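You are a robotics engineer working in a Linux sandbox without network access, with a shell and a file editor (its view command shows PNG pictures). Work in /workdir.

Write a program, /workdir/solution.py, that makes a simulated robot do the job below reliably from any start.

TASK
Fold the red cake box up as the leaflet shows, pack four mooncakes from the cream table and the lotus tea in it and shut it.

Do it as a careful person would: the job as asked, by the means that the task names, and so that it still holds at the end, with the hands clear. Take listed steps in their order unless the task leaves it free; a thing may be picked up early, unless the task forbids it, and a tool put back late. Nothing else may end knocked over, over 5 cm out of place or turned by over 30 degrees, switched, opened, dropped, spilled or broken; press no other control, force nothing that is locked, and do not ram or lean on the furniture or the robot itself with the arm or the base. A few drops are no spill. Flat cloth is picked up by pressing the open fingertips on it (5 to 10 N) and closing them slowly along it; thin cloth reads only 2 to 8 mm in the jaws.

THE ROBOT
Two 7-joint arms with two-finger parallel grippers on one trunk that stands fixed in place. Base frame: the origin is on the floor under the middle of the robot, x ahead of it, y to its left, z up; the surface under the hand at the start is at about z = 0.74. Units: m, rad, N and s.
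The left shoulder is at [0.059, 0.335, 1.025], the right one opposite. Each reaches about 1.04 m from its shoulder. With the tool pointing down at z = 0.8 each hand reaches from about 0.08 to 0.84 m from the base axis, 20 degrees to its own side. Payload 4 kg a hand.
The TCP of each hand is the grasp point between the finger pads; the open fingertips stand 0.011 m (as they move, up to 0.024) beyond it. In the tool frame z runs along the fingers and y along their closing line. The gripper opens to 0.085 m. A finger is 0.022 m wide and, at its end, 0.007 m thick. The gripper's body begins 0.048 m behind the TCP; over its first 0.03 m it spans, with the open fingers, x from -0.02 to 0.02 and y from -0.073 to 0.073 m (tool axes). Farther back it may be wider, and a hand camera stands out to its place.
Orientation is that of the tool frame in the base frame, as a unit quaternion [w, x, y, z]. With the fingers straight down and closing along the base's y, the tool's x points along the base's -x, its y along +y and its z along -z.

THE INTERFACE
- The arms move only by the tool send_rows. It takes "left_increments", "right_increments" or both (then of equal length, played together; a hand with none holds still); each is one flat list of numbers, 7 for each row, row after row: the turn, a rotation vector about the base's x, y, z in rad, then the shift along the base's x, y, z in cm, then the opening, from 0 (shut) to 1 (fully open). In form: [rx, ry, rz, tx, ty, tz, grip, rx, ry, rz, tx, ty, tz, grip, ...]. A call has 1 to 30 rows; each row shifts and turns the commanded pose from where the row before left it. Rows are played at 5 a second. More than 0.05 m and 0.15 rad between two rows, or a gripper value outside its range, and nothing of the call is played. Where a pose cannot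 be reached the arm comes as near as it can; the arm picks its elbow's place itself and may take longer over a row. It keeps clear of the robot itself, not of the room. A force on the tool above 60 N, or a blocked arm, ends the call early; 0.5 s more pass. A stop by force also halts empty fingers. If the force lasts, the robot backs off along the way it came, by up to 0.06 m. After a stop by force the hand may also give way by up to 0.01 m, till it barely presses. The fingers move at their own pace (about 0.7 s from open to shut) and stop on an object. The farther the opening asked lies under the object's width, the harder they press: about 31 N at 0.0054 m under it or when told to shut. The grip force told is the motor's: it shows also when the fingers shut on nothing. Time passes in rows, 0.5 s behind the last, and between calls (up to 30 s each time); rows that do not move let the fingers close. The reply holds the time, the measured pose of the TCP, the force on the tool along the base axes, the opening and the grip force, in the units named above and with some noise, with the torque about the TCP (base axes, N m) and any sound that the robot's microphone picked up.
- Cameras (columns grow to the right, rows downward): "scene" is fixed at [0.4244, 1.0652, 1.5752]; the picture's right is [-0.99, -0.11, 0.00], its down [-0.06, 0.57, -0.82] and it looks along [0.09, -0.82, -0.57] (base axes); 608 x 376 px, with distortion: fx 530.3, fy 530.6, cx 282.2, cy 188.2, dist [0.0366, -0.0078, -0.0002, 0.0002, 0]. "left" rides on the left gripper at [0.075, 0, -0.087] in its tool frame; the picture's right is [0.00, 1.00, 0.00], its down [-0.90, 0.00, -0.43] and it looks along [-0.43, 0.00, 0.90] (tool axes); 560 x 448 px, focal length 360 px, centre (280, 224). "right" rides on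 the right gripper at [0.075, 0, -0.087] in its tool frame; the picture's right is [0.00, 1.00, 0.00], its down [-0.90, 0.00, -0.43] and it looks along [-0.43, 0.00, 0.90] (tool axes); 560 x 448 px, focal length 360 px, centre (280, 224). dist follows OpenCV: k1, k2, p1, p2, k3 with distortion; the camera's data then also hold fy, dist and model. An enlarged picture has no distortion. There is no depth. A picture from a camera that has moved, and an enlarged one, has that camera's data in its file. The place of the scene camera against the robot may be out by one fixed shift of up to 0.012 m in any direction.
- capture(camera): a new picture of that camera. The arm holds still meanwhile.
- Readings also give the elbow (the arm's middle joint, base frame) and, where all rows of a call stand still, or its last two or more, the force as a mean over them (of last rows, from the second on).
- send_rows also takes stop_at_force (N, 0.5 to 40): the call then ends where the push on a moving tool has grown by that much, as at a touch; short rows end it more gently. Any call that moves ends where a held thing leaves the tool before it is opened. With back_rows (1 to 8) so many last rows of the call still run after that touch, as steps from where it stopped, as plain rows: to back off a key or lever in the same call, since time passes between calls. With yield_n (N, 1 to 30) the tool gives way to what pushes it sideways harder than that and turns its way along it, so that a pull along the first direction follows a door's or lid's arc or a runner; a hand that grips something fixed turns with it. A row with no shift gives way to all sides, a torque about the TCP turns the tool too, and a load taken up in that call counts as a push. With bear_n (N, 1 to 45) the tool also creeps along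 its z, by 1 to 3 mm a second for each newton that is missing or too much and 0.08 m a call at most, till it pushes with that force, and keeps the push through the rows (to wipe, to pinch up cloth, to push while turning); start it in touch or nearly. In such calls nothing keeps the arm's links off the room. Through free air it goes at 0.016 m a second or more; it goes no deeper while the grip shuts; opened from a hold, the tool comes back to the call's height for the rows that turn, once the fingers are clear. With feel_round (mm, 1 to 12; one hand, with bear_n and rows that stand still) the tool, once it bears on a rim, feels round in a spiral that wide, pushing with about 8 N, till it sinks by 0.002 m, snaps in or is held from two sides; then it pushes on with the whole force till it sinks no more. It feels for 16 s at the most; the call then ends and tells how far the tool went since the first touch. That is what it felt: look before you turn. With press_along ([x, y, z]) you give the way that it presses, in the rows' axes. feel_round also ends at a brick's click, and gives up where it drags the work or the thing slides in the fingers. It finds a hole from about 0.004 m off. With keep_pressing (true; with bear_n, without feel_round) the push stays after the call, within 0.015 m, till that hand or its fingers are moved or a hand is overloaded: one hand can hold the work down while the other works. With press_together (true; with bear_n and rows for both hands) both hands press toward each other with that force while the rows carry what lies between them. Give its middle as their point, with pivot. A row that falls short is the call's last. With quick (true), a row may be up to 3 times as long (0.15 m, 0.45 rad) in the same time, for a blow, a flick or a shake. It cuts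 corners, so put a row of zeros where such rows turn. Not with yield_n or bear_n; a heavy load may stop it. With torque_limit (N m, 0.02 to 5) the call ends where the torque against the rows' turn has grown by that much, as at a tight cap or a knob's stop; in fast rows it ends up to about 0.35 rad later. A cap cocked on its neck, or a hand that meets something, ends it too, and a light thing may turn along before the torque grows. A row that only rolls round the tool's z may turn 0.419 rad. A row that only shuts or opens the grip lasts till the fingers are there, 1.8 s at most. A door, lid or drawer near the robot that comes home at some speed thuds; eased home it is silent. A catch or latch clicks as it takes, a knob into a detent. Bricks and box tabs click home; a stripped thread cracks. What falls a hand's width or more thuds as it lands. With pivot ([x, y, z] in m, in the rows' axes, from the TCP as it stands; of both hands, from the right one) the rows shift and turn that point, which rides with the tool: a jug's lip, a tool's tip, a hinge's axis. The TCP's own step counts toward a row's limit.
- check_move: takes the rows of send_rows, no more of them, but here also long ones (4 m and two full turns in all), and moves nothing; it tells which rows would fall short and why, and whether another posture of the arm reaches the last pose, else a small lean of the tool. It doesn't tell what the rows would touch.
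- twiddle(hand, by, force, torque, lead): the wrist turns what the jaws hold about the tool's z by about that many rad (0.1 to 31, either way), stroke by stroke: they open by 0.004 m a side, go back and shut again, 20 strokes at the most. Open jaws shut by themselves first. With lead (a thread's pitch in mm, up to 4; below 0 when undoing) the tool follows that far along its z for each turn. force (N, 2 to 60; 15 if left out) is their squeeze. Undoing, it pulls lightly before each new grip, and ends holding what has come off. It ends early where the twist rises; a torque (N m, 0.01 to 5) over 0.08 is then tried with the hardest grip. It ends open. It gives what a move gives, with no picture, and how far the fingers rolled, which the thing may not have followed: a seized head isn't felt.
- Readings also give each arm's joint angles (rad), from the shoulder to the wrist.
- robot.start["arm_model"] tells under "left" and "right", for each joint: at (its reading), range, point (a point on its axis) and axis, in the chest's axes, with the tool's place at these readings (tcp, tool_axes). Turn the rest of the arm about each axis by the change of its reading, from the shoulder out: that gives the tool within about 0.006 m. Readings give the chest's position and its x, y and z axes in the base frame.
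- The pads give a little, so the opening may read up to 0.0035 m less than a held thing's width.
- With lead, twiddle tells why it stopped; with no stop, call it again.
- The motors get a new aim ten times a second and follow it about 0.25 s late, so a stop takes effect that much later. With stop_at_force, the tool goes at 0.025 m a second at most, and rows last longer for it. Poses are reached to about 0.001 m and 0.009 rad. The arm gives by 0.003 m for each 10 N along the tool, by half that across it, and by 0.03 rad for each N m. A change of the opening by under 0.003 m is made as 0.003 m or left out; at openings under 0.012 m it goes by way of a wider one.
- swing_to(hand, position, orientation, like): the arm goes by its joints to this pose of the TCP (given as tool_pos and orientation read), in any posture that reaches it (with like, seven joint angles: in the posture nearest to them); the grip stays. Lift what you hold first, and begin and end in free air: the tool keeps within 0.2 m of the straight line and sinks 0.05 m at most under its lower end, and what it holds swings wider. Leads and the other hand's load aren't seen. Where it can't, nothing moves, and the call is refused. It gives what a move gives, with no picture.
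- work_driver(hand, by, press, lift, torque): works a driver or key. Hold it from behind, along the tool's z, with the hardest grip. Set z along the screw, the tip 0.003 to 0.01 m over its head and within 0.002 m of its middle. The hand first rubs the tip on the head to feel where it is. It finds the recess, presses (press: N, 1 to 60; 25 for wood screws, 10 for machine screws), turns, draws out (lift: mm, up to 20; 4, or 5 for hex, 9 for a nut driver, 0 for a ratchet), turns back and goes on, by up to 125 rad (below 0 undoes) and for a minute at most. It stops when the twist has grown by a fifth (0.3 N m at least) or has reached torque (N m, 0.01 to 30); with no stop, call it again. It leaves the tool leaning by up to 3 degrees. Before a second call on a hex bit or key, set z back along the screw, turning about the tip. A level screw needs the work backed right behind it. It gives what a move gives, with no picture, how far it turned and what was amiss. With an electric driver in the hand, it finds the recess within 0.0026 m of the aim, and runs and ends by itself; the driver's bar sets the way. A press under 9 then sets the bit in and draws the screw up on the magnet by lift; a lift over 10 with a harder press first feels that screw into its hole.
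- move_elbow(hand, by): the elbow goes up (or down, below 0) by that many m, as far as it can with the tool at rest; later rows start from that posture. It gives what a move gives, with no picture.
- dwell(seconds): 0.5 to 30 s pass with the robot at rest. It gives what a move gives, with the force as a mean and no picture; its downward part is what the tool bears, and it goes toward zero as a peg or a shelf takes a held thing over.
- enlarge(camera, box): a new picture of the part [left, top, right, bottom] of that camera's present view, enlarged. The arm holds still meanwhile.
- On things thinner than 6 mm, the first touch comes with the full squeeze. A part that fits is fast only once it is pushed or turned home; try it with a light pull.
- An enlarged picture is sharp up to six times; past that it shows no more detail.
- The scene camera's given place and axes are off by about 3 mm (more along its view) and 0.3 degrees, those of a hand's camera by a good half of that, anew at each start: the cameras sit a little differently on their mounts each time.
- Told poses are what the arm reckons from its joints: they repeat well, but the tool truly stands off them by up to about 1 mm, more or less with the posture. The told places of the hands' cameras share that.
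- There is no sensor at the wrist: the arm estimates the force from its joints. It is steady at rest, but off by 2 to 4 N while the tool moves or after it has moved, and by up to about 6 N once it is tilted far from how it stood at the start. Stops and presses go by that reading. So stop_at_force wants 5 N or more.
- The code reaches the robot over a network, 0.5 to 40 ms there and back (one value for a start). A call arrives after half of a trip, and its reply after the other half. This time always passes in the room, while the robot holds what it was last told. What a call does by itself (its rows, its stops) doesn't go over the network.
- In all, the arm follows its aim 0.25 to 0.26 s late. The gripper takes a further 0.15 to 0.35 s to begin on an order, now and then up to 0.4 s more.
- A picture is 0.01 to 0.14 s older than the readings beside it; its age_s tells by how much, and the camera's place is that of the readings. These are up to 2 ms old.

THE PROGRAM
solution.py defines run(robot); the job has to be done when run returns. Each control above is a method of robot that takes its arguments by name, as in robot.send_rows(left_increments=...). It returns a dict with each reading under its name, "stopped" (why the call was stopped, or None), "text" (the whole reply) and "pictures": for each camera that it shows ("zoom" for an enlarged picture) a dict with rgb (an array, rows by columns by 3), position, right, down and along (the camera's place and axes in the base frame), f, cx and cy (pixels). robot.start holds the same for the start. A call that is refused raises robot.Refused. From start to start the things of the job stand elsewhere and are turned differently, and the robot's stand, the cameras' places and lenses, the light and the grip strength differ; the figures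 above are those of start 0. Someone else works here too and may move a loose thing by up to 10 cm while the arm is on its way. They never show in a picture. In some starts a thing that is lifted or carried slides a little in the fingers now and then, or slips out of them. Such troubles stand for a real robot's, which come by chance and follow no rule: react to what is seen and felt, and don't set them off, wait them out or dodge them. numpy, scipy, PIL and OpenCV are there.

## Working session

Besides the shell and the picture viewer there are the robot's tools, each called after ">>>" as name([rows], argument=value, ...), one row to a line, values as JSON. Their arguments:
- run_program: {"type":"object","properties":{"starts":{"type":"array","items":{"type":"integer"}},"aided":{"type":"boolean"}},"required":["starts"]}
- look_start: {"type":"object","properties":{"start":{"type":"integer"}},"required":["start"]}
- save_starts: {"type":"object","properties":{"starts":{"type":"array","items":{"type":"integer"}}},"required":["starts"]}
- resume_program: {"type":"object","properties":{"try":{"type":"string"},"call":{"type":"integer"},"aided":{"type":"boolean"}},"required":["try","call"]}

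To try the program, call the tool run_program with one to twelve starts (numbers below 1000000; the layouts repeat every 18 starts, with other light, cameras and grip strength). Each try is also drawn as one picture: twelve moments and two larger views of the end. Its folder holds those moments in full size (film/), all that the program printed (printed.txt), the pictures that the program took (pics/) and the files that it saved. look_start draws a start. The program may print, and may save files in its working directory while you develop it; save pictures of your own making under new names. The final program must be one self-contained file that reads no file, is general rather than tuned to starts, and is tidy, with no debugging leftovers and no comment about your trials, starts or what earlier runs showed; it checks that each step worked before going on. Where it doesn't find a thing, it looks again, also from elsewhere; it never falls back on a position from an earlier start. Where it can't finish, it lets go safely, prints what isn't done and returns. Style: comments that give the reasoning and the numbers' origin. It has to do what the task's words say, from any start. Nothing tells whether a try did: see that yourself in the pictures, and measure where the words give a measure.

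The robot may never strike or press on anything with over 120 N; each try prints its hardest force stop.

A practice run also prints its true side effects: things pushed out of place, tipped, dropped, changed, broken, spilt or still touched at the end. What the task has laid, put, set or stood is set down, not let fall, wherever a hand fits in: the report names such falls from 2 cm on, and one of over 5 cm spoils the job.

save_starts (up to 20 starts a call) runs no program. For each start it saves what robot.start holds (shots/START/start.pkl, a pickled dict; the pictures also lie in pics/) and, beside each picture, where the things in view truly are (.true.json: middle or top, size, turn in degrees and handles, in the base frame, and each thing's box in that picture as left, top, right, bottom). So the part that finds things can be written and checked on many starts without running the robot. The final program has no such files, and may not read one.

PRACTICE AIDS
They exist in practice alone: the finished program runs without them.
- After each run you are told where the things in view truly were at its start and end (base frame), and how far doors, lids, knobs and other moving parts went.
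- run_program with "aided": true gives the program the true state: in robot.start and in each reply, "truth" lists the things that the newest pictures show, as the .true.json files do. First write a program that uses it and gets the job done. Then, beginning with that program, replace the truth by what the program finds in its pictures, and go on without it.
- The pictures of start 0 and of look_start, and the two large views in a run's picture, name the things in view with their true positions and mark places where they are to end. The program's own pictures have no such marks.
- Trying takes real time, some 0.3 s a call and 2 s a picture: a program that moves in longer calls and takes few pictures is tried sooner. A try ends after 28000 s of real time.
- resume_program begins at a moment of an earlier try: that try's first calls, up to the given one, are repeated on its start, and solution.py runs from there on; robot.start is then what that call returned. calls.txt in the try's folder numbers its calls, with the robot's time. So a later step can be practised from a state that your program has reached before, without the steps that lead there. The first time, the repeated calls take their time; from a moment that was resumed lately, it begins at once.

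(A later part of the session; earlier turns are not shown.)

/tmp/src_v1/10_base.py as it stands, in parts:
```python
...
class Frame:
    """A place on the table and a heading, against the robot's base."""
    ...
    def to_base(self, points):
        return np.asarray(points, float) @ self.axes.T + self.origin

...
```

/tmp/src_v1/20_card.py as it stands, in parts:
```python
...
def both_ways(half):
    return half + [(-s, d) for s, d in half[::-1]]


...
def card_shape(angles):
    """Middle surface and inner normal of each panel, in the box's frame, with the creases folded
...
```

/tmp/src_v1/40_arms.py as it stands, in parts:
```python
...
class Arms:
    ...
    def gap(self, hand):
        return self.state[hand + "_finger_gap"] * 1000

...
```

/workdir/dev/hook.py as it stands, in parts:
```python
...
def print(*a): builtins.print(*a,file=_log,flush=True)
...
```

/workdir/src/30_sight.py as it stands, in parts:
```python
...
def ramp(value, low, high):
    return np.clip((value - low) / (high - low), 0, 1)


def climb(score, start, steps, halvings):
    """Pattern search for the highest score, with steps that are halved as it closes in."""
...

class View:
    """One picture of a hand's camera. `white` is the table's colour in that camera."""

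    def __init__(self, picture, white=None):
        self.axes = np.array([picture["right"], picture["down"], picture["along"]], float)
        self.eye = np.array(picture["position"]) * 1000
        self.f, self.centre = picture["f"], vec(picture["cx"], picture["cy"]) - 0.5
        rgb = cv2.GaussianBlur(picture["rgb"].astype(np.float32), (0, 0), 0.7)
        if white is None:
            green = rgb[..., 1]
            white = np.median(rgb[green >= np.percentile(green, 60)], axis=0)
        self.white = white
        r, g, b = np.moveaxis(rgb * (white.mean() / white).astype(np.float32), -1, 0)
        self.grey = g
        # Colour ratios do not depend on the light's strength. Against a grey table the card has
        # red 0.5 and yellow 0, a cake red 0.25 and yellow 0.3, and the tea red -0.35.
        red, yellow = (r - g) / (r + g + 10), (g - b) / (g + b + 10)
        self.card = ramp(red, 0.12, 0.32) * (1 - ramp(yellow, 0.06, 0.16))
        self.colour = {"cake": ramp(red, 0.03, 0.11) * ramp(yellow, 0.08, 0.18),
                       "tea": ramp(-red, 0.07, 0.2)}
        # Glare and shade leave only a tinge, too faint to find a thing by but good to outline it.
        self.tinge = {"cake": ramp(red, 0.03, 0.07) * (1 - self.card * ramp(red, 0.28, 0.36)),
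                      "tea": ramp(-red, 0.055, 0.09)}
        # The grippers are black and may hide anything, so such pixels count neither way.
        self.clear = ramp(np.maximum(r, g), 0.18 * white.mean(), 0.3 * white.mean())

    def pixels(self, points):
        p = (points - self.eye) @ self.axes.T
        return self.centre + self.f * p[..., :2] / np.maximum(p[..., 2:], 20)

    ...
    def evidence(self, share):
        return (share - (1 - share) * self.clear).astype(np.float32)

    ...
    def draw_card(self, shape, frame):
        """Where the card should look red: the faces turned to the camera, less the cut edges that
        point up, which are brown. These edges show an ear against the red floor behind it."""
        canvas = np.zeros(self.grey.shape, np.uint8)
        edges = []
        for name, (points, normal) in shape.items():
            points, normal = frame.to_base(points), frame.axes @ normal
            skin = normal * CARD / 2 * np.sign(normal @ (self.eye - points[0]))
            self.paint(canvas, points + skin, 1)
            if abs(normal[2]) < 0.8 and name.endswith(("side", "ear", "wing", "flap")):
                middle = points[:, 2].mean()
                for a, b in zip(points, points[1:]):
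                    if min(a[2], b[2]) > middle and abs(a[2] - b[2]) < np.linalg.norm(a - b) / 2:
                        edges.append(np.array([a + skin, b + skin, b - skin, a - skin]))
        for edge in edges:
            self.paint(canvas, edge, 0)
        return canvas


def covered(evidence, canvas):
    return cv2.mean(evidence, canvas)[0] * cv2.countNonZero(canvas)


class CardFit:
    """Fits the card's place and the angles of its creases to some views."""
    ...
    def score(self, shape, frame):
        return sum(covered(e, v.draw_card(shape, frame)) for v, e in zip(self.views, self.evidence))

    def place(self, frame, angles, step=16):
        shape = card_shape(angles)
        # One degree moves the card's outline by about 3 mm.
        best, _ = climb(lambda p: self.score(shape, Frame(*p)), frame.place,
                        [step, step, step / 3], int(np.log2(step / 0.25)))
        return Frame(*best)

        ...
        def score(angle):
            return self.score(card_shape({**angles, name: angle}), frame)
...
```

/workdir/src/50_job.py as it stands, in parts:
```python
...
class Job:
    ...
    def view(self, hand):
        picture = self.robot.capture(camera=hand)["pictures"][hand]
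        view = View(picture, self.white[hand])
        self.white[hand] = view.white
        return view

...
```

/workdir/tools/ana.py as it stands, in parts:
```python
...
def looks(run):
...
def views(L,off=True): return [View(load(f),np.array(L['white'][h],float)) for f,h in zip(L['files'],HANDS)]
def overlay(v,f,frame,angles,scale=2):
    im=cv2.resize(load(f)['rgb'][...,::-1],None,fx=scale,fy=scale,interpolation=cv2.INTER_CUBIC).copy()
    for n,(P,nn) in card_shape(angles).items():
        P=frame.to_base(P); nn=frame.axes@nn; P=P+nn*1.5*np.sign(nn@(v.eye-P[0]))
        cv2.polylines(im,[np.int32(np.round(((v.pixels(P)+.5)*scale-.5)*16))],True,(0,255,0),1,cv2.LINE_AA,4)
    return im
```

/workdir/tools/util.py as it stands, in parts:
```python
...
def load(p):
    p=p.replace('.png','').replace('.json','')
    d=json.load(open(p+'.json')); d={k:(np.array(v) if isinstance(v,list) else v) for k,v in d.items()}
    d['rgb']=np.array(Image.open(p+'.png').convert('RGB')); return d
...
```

View /tmp/m.png

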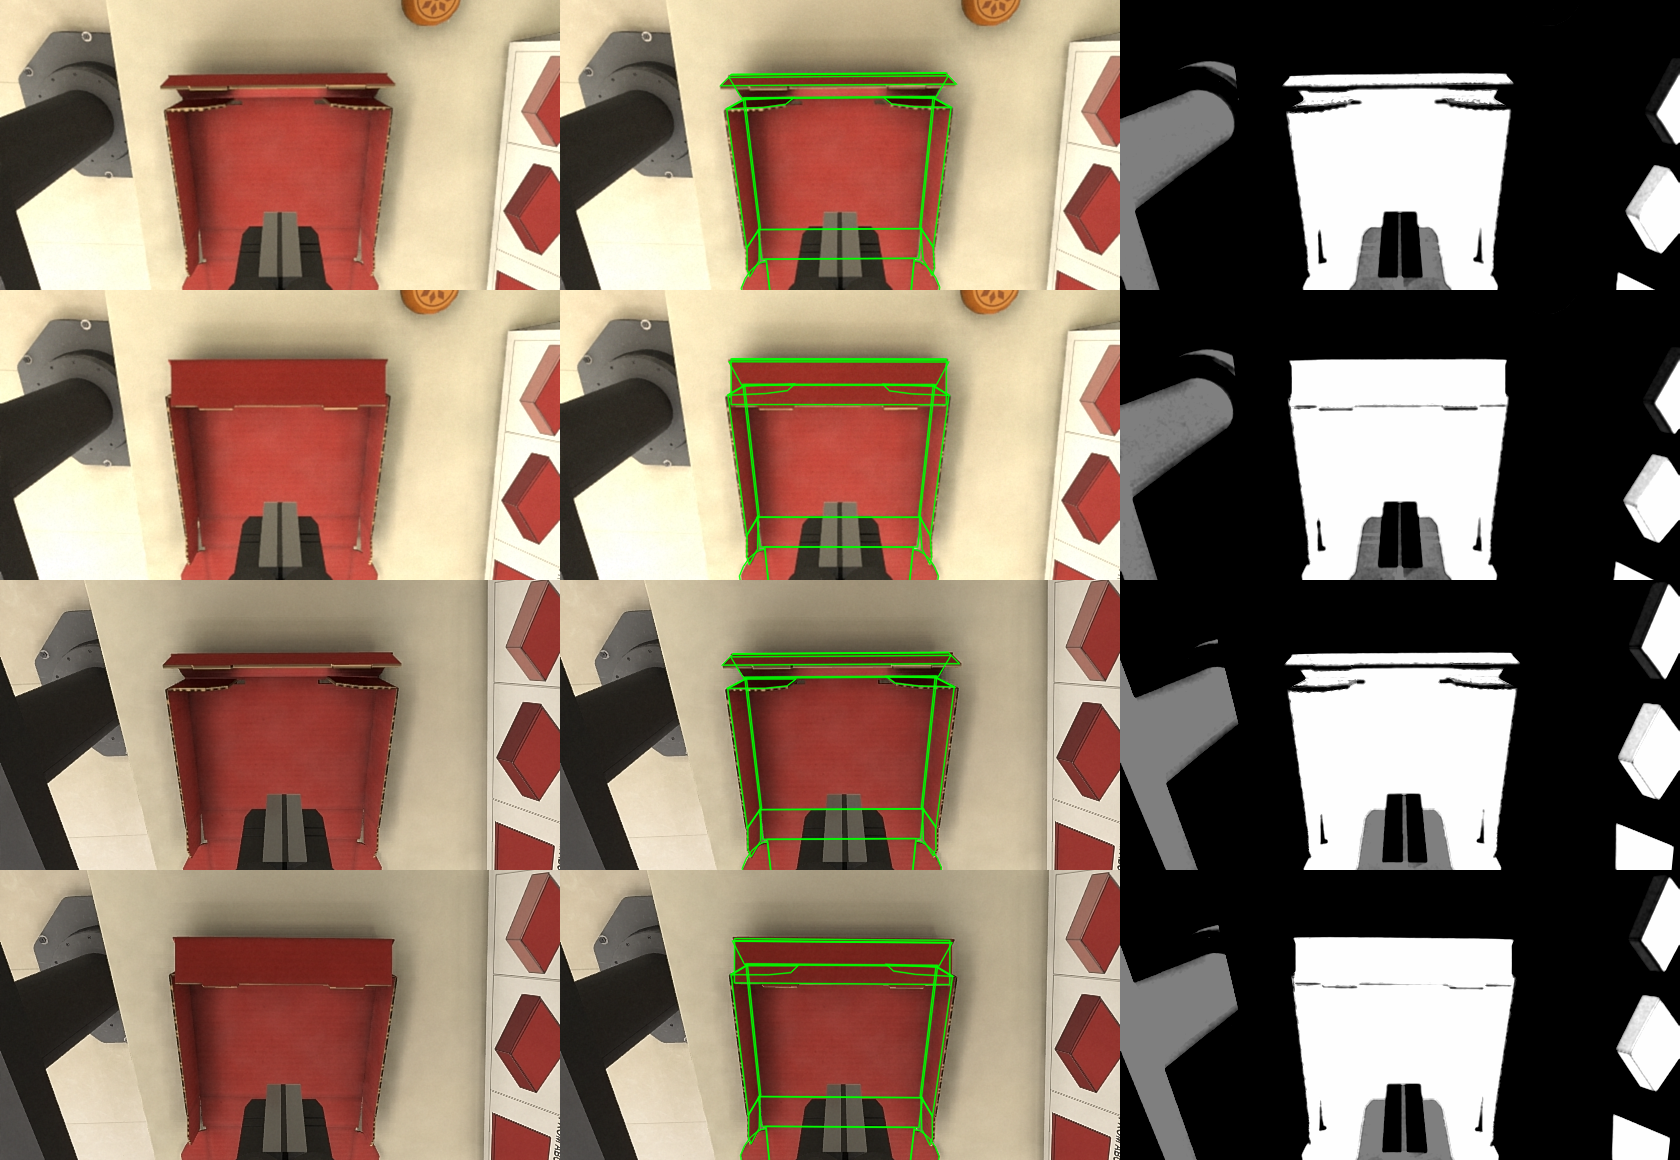

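```bash
cd /workdir; sed -i 's/name.endswith(("side", "ear", "wing", "flap"))/name.endswith(("side", "ear", "wing", "flap", "inner wall"))/' src/30_sight.py; cat > /tmp/t7.py <<'EOF'
import sys; sys.path.insert(0,'/workdir/tools')
from ana import *
for run in ('057_start0','057_start1','057_start7','057_start10','057_start13','057_start16'):
  k=0
  for L in looks(run):
    if 'front wall' in L['names'] and k<2:
        k+=1
        vs=views(L); fr=Frame(*L['tp'])
        H=((0,0,0),(52,33,9),(50,33,65),(68,0,0),(96,42,0),(90,90,90))
        out=[]
        for v in vs:
            fit=CardFit([v]); out.append([round(fit.score(card_shape({**L['tang'],'front wall':a,'wall top':b,'inner wall':c}),fr)-fit.score(card_shape(L['tang']),fr)) for a,b,c in H])
        ys=np.arange(60,220.); g=np.array([[(x,y,0) for x in range(-80,81,10)] for y in ys]); uv=vs[0].pixels(fr.to_base(g)).astype(np.float32)
        r=np.median(cv2.remap(vs[0].card,uv[...,0],uv[...,1],cv2.INTER_LINEAR),axis=1)
        print(run,L['n'],[round(L['tang'][n]) for n in('front wall','wall top','inner wall')],out,ys[r>.5].max())
EOF
python3 /tmp/t7.py
```

```text
057_start0 103 [53, 32, 9] [[-15902, 58, -862, -275, -2220, -1745], [1574, 30, 1831, -706, 2939, 2644]] 109.0
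057_start0 125 [90, 79, 100] [[-20091, -3887, -5261, -3880, -517, 3], [-968, -2247, -647, -2801, 198, 27]] 85.0
057_start1 120 [53, 29, 11] [[-14159, 109, 658, -660, -2507, -1995], [1244, 8, 1426, -496, 2585, 2301]] 114.0
057_start1 150 [50, 31, 62] [[-14507, -1595, 91, -1562, -5487, -5034], [-232, -1773, -3, -2344, 1011, 745]] 117.0
057_start7 109 [52, 36, 8] [[-16173, 40, -778, -1633, -3567, -3193], [877, 2, 939, -507, 1706, 1604]] 112.0
057_start7 135 [90, 81, 98] [[-20105, -3810, -5069, -3796, -409, 3], [-892, -2119, -733, -2583, 274, 2]] 87.0
057_start10 127 [53, 31, 9] [[-15447, -102, -357, -1307, -2803, -2416], [2351, 38, 2601, -1048, 4409, 3999]] 112.0
057_start10 164 [41, 26, 7] [[-11094, -3734, -2570, -4000, -7348, -6950], [2724, 484, 2966, -347, 4851, 4337]] 129.0
057_start13 126 [53, 32, 6] [[-15135, -378, -304, -1107, -2899, -2403], [1390, 94, 1599, -477, 2893, 2537]] 112.0
057_start13 151 [90, 80, 99] [[-19825, -3647, -4918, -3385, -458, 1], [-1690, -3640, -1345, -4446, 427, 1]] 88.0
057_start16 123 [52, 0, 12] [[-11593, 3413, 3719, 4061, 1835, 2205], [1940, 680, 2191, 82, 3099, 2888]] 110.0
057_start16 146 [90, 81, 98] [[-20438, -3940, -5300, -4064, -444, -1], [-1244, -2803, -934, -3442, 290, 32]] 85.0
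```

```bash
cd /workdir; cat > /tmp/t8.py <<'EOF'
import sys; sys.path.insert(0,'/workdir/tools')
from ana import *
ims=[]
for run,ns in (('057_start10',(127,)),('057_start0',(103,))):
  for L in looks(run) :
    if L['n'] in ns:
        vs=views(L); fr=Frame(*L['tp'])
        im=overlay(vs[1],L['files'][1],fr,L['tang'],1); ims.append(np.hstack([load(L['files'][1])['rgb'][...,::-1],im,cv2.cvtColor(np.uint8((vs[1].evidence(vs[1].card)+1)*127),cv2.COLOR_GRAY2BGR)]))
cv2.imwrite('/tmp/m.png',np.vstack(ims))
EOF
python3 /tmp/t8.py
```

```text
(no output)
```

View /tmp/m.png

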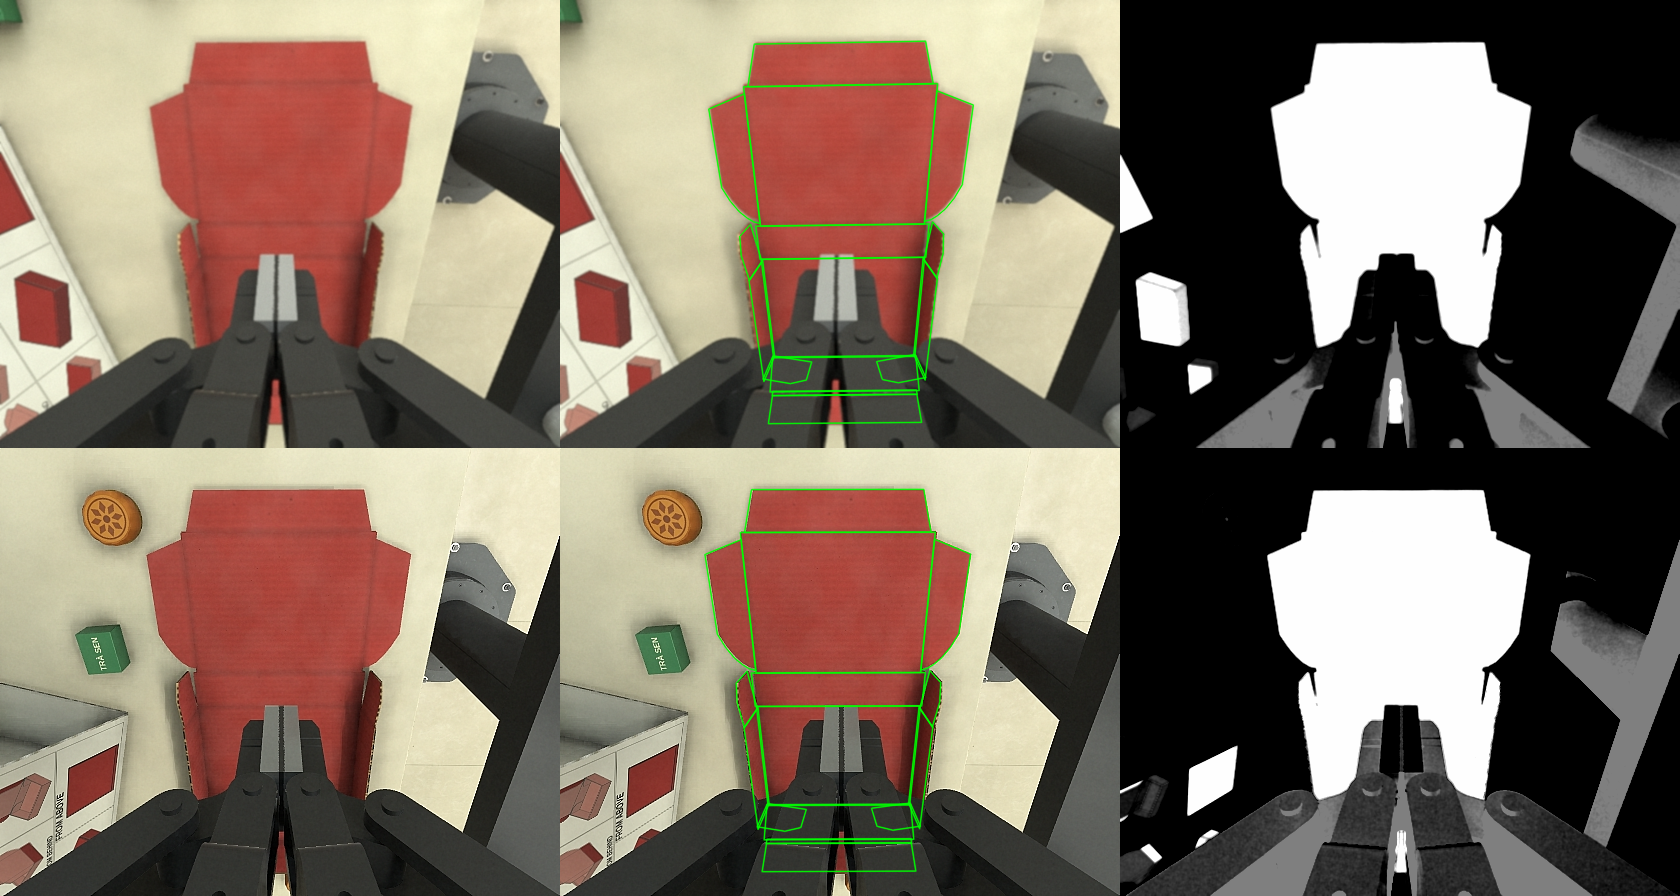

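```bash
cd /workdir; python3 - <<'EOF'
def sub(f,a,b,n=1):
    s=open(f).read(); assert s.count(a)>=1,(f,a); open(f,'w').write(s.replace(a,b,n))
f='src/30_sight.py'
sub(f,'''class View:
    """One picture of a hand's camera. `white` is the table's colour in that camera."""

    def __init__(self, picture, white=None):''','''# What the shut gripper hides from its own camera, in focal lengths from the picture's centre.
OWN_HAND = np.array(both_ways([(0.065, 0.065), (0.125, 0.11), (0.145, 0.295), (0.33, 0.295),
                               (1.2, 0.88), (1.2, 1.2)]))


class View:
    """One picture of a hand's camera. `white` is the table's colour in that camera."""

    def __init__(self, picture, white=None, jaws_shut=True):''')
sub(f,'''        # The grippers are black and may hide anything, so such pixels count neither way.
        self.clear = ramp(np.maximum(r, g), 0.18 * white.mean(), 0.3 * white.mean())
''','''        # The grippers are nearly black and may hide anything, so such pixels count neither way.
        self.clear = np.float32(ramp(np.maximum(r, g), 0.18 * white.mean(), 0.3 * white.mean()))
        if jaws_shut:
            cv2.fillPoly(self.clear, [np.int32(self.centre + self.f * OWN_HAND)], 0)
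''')
sub('src/50_job.py',"view = View(picture, self.white[hand])","view = View(picture, self.white[hand], self.arms.gap(hand) < 5)")
EOF
cat > /tmp/t9.py <<'EOF'
import sys; sys.path.insert(0,'/workdir/tools')
from ana import *
ims=[]
for run in sys.argv[1:]:
    E=[];D=[];O=[]
    for k,L in enumerate(looks(run)):
        vs=views(L); fr=Frame(*L['tp']); fit=CardFit(vs)
        if k==0: ims.append(np.uint8(load(L['files'][1])['rgb'][200:,:,::-1]*.7+76*(vs[1].clear[200:,:,None]==0)))
        if L['angles']['lid']>10 or k%2: continue
        D.append(np.array([climb(lambda d: covered(e, v.draw_card(card_shape(L['tang']), Frame(*fr.place + np.r_[d, 0]))),(0, 0), (2, 2), 3)[0] for v, e in zip(vs, fit.evidence)]).ravel())
        E.append(fit.place(fr,L['tang'],2).place-fr.place); O.append(np.array(L['place'])-fr.place)
    print(run,'old',np.mean(O,0),np.std(O,0),'new',np.mean(E,0),np.std(E,0),'views',np.mean(D,0),np.std(D,0))
cv2.imwrite('/tmp/m.png',np.vstack([np.hstack(ims[:3]),np.hstack(ims[3:6])]))
EOF
python3 /tmp/t9.py 057_start{0,1,7,10,13,16}; python3 /tmp/t7.py
```

```text
057_start0 old [-0.9 -0.4  0.1] [0.4 0.5 0.2] new [-0.8  0.1 -0.1] [0.5 1.1 0.2] views [-0.7 -1.9 -1.2  1.3] [0.4 0.8 0.9 0.7]
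057_start1 old [-0.7  3.1  0. ] [0.6 0.4 0.2] new [-0.4  3.2  0. ] [0.5 0.3 0.4] views [-0.2  3.8 -0.6  2.4] [0.9 0.4 1.  0.2]
057_start7 old [ 1.   0.8 -0.2] [0.7 0.4 0.4] new [ 0.9  1.4 -0. ] [0.8 0.6 0.3] views [0.4 0.4 1.3 1.4] [0.7 1.  0.6 0.6]
057_start10 old [ 0.6  2.1 -0.3] [0.6 0.5 0.4] new [1.  1.8 0. ] [0.5 0.6 0.4] views [0.6 2.5 1.2 0.8] [0.4 0.8 1.1 0.4]
057_start13 old [-0.3  1.9 -0.2] [0.5 1.  0.3] new [-0.5  3.5  0.1] [0.6 1.5 0.3] views [-0.6  1.   0.2  4.3] [0.4 0.6 1.  1.2]
057_start16 old [ 1.3 -0.5 -0.2] [0.4 0.8 0.3] new [ 1.1 -0.1 -0. ] [0.6 0.5 0.2] views [ 1.  -3.4  2.   7.1] [ 0.4  4.8  1.4 11.3]
057_start0 103 [53, 32, 9] [[-15902, 58, -862, -275, -2220, -1745], [-200, -8, -266, 17, -386, -376]] 109.0
057_start0 125 [90, 79, 100] [[-20091, -3887, -5261, -3880, -517, 3], [0, 0, 0, 0, 0, 0]] 85.0
057_start1 120 [53, 29, 11] [[-14159, 109, 658, -660, -2507, -1995], [-251, 0, -322, 66, -393, -393]] 114.0
057_start1 150 [50, 31, 62] [[-14507, -1595, 91, -1562, -5487, -5034], [0, 0, 0, 0, -70, -70]] 117.0
057_start7 109 [52, 36, 8] [[-16173, 40, -778, -1633, -3567, -3193], [-172, 0, -225, 0, -418, -368]] 112.0
057_start7 135 [90, 81, 98] [[-20105, -3810, -5069, -3796, -409, 3], [0, 0, 0, 0, -14, 0]] 87.0
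057_start10 127 [53, 31, 9] [[-15447, -102, -357, -1307, -2803, -2416], [-255, -11, -340, 8, -562, -510]] 112.0
057_start10 164 [41, 26, 7] [[-11094, -3734, -2570, -4000, -7348, -6950], [-351, -103, -436, 6, -645, -590]] 129.0
057_start13 126 [53, 32, 6] [[-15135, -378, -304, -1107, -2899, -2403], [-237, -15, -307, 48, -427, -426]] 112.0
057_start13 151 [90, 80, 99] [[-19825, -3647, -4918, -3385, -458, 1], [0, 0, 0, 0, 0, 0]] 88.0
057_start16 123 [52, 0, 12] [[-11593, 3413, 3719, 4061, 1835, 2205], [-175, -1, -246, 0, -393, -372]] 110.0
057_start16 146 [90, 81, 98] [[-20438, -3940, -5300, -4064, -444, -1], [0, 0, 0, 0, 0, 0]] 85.0
```

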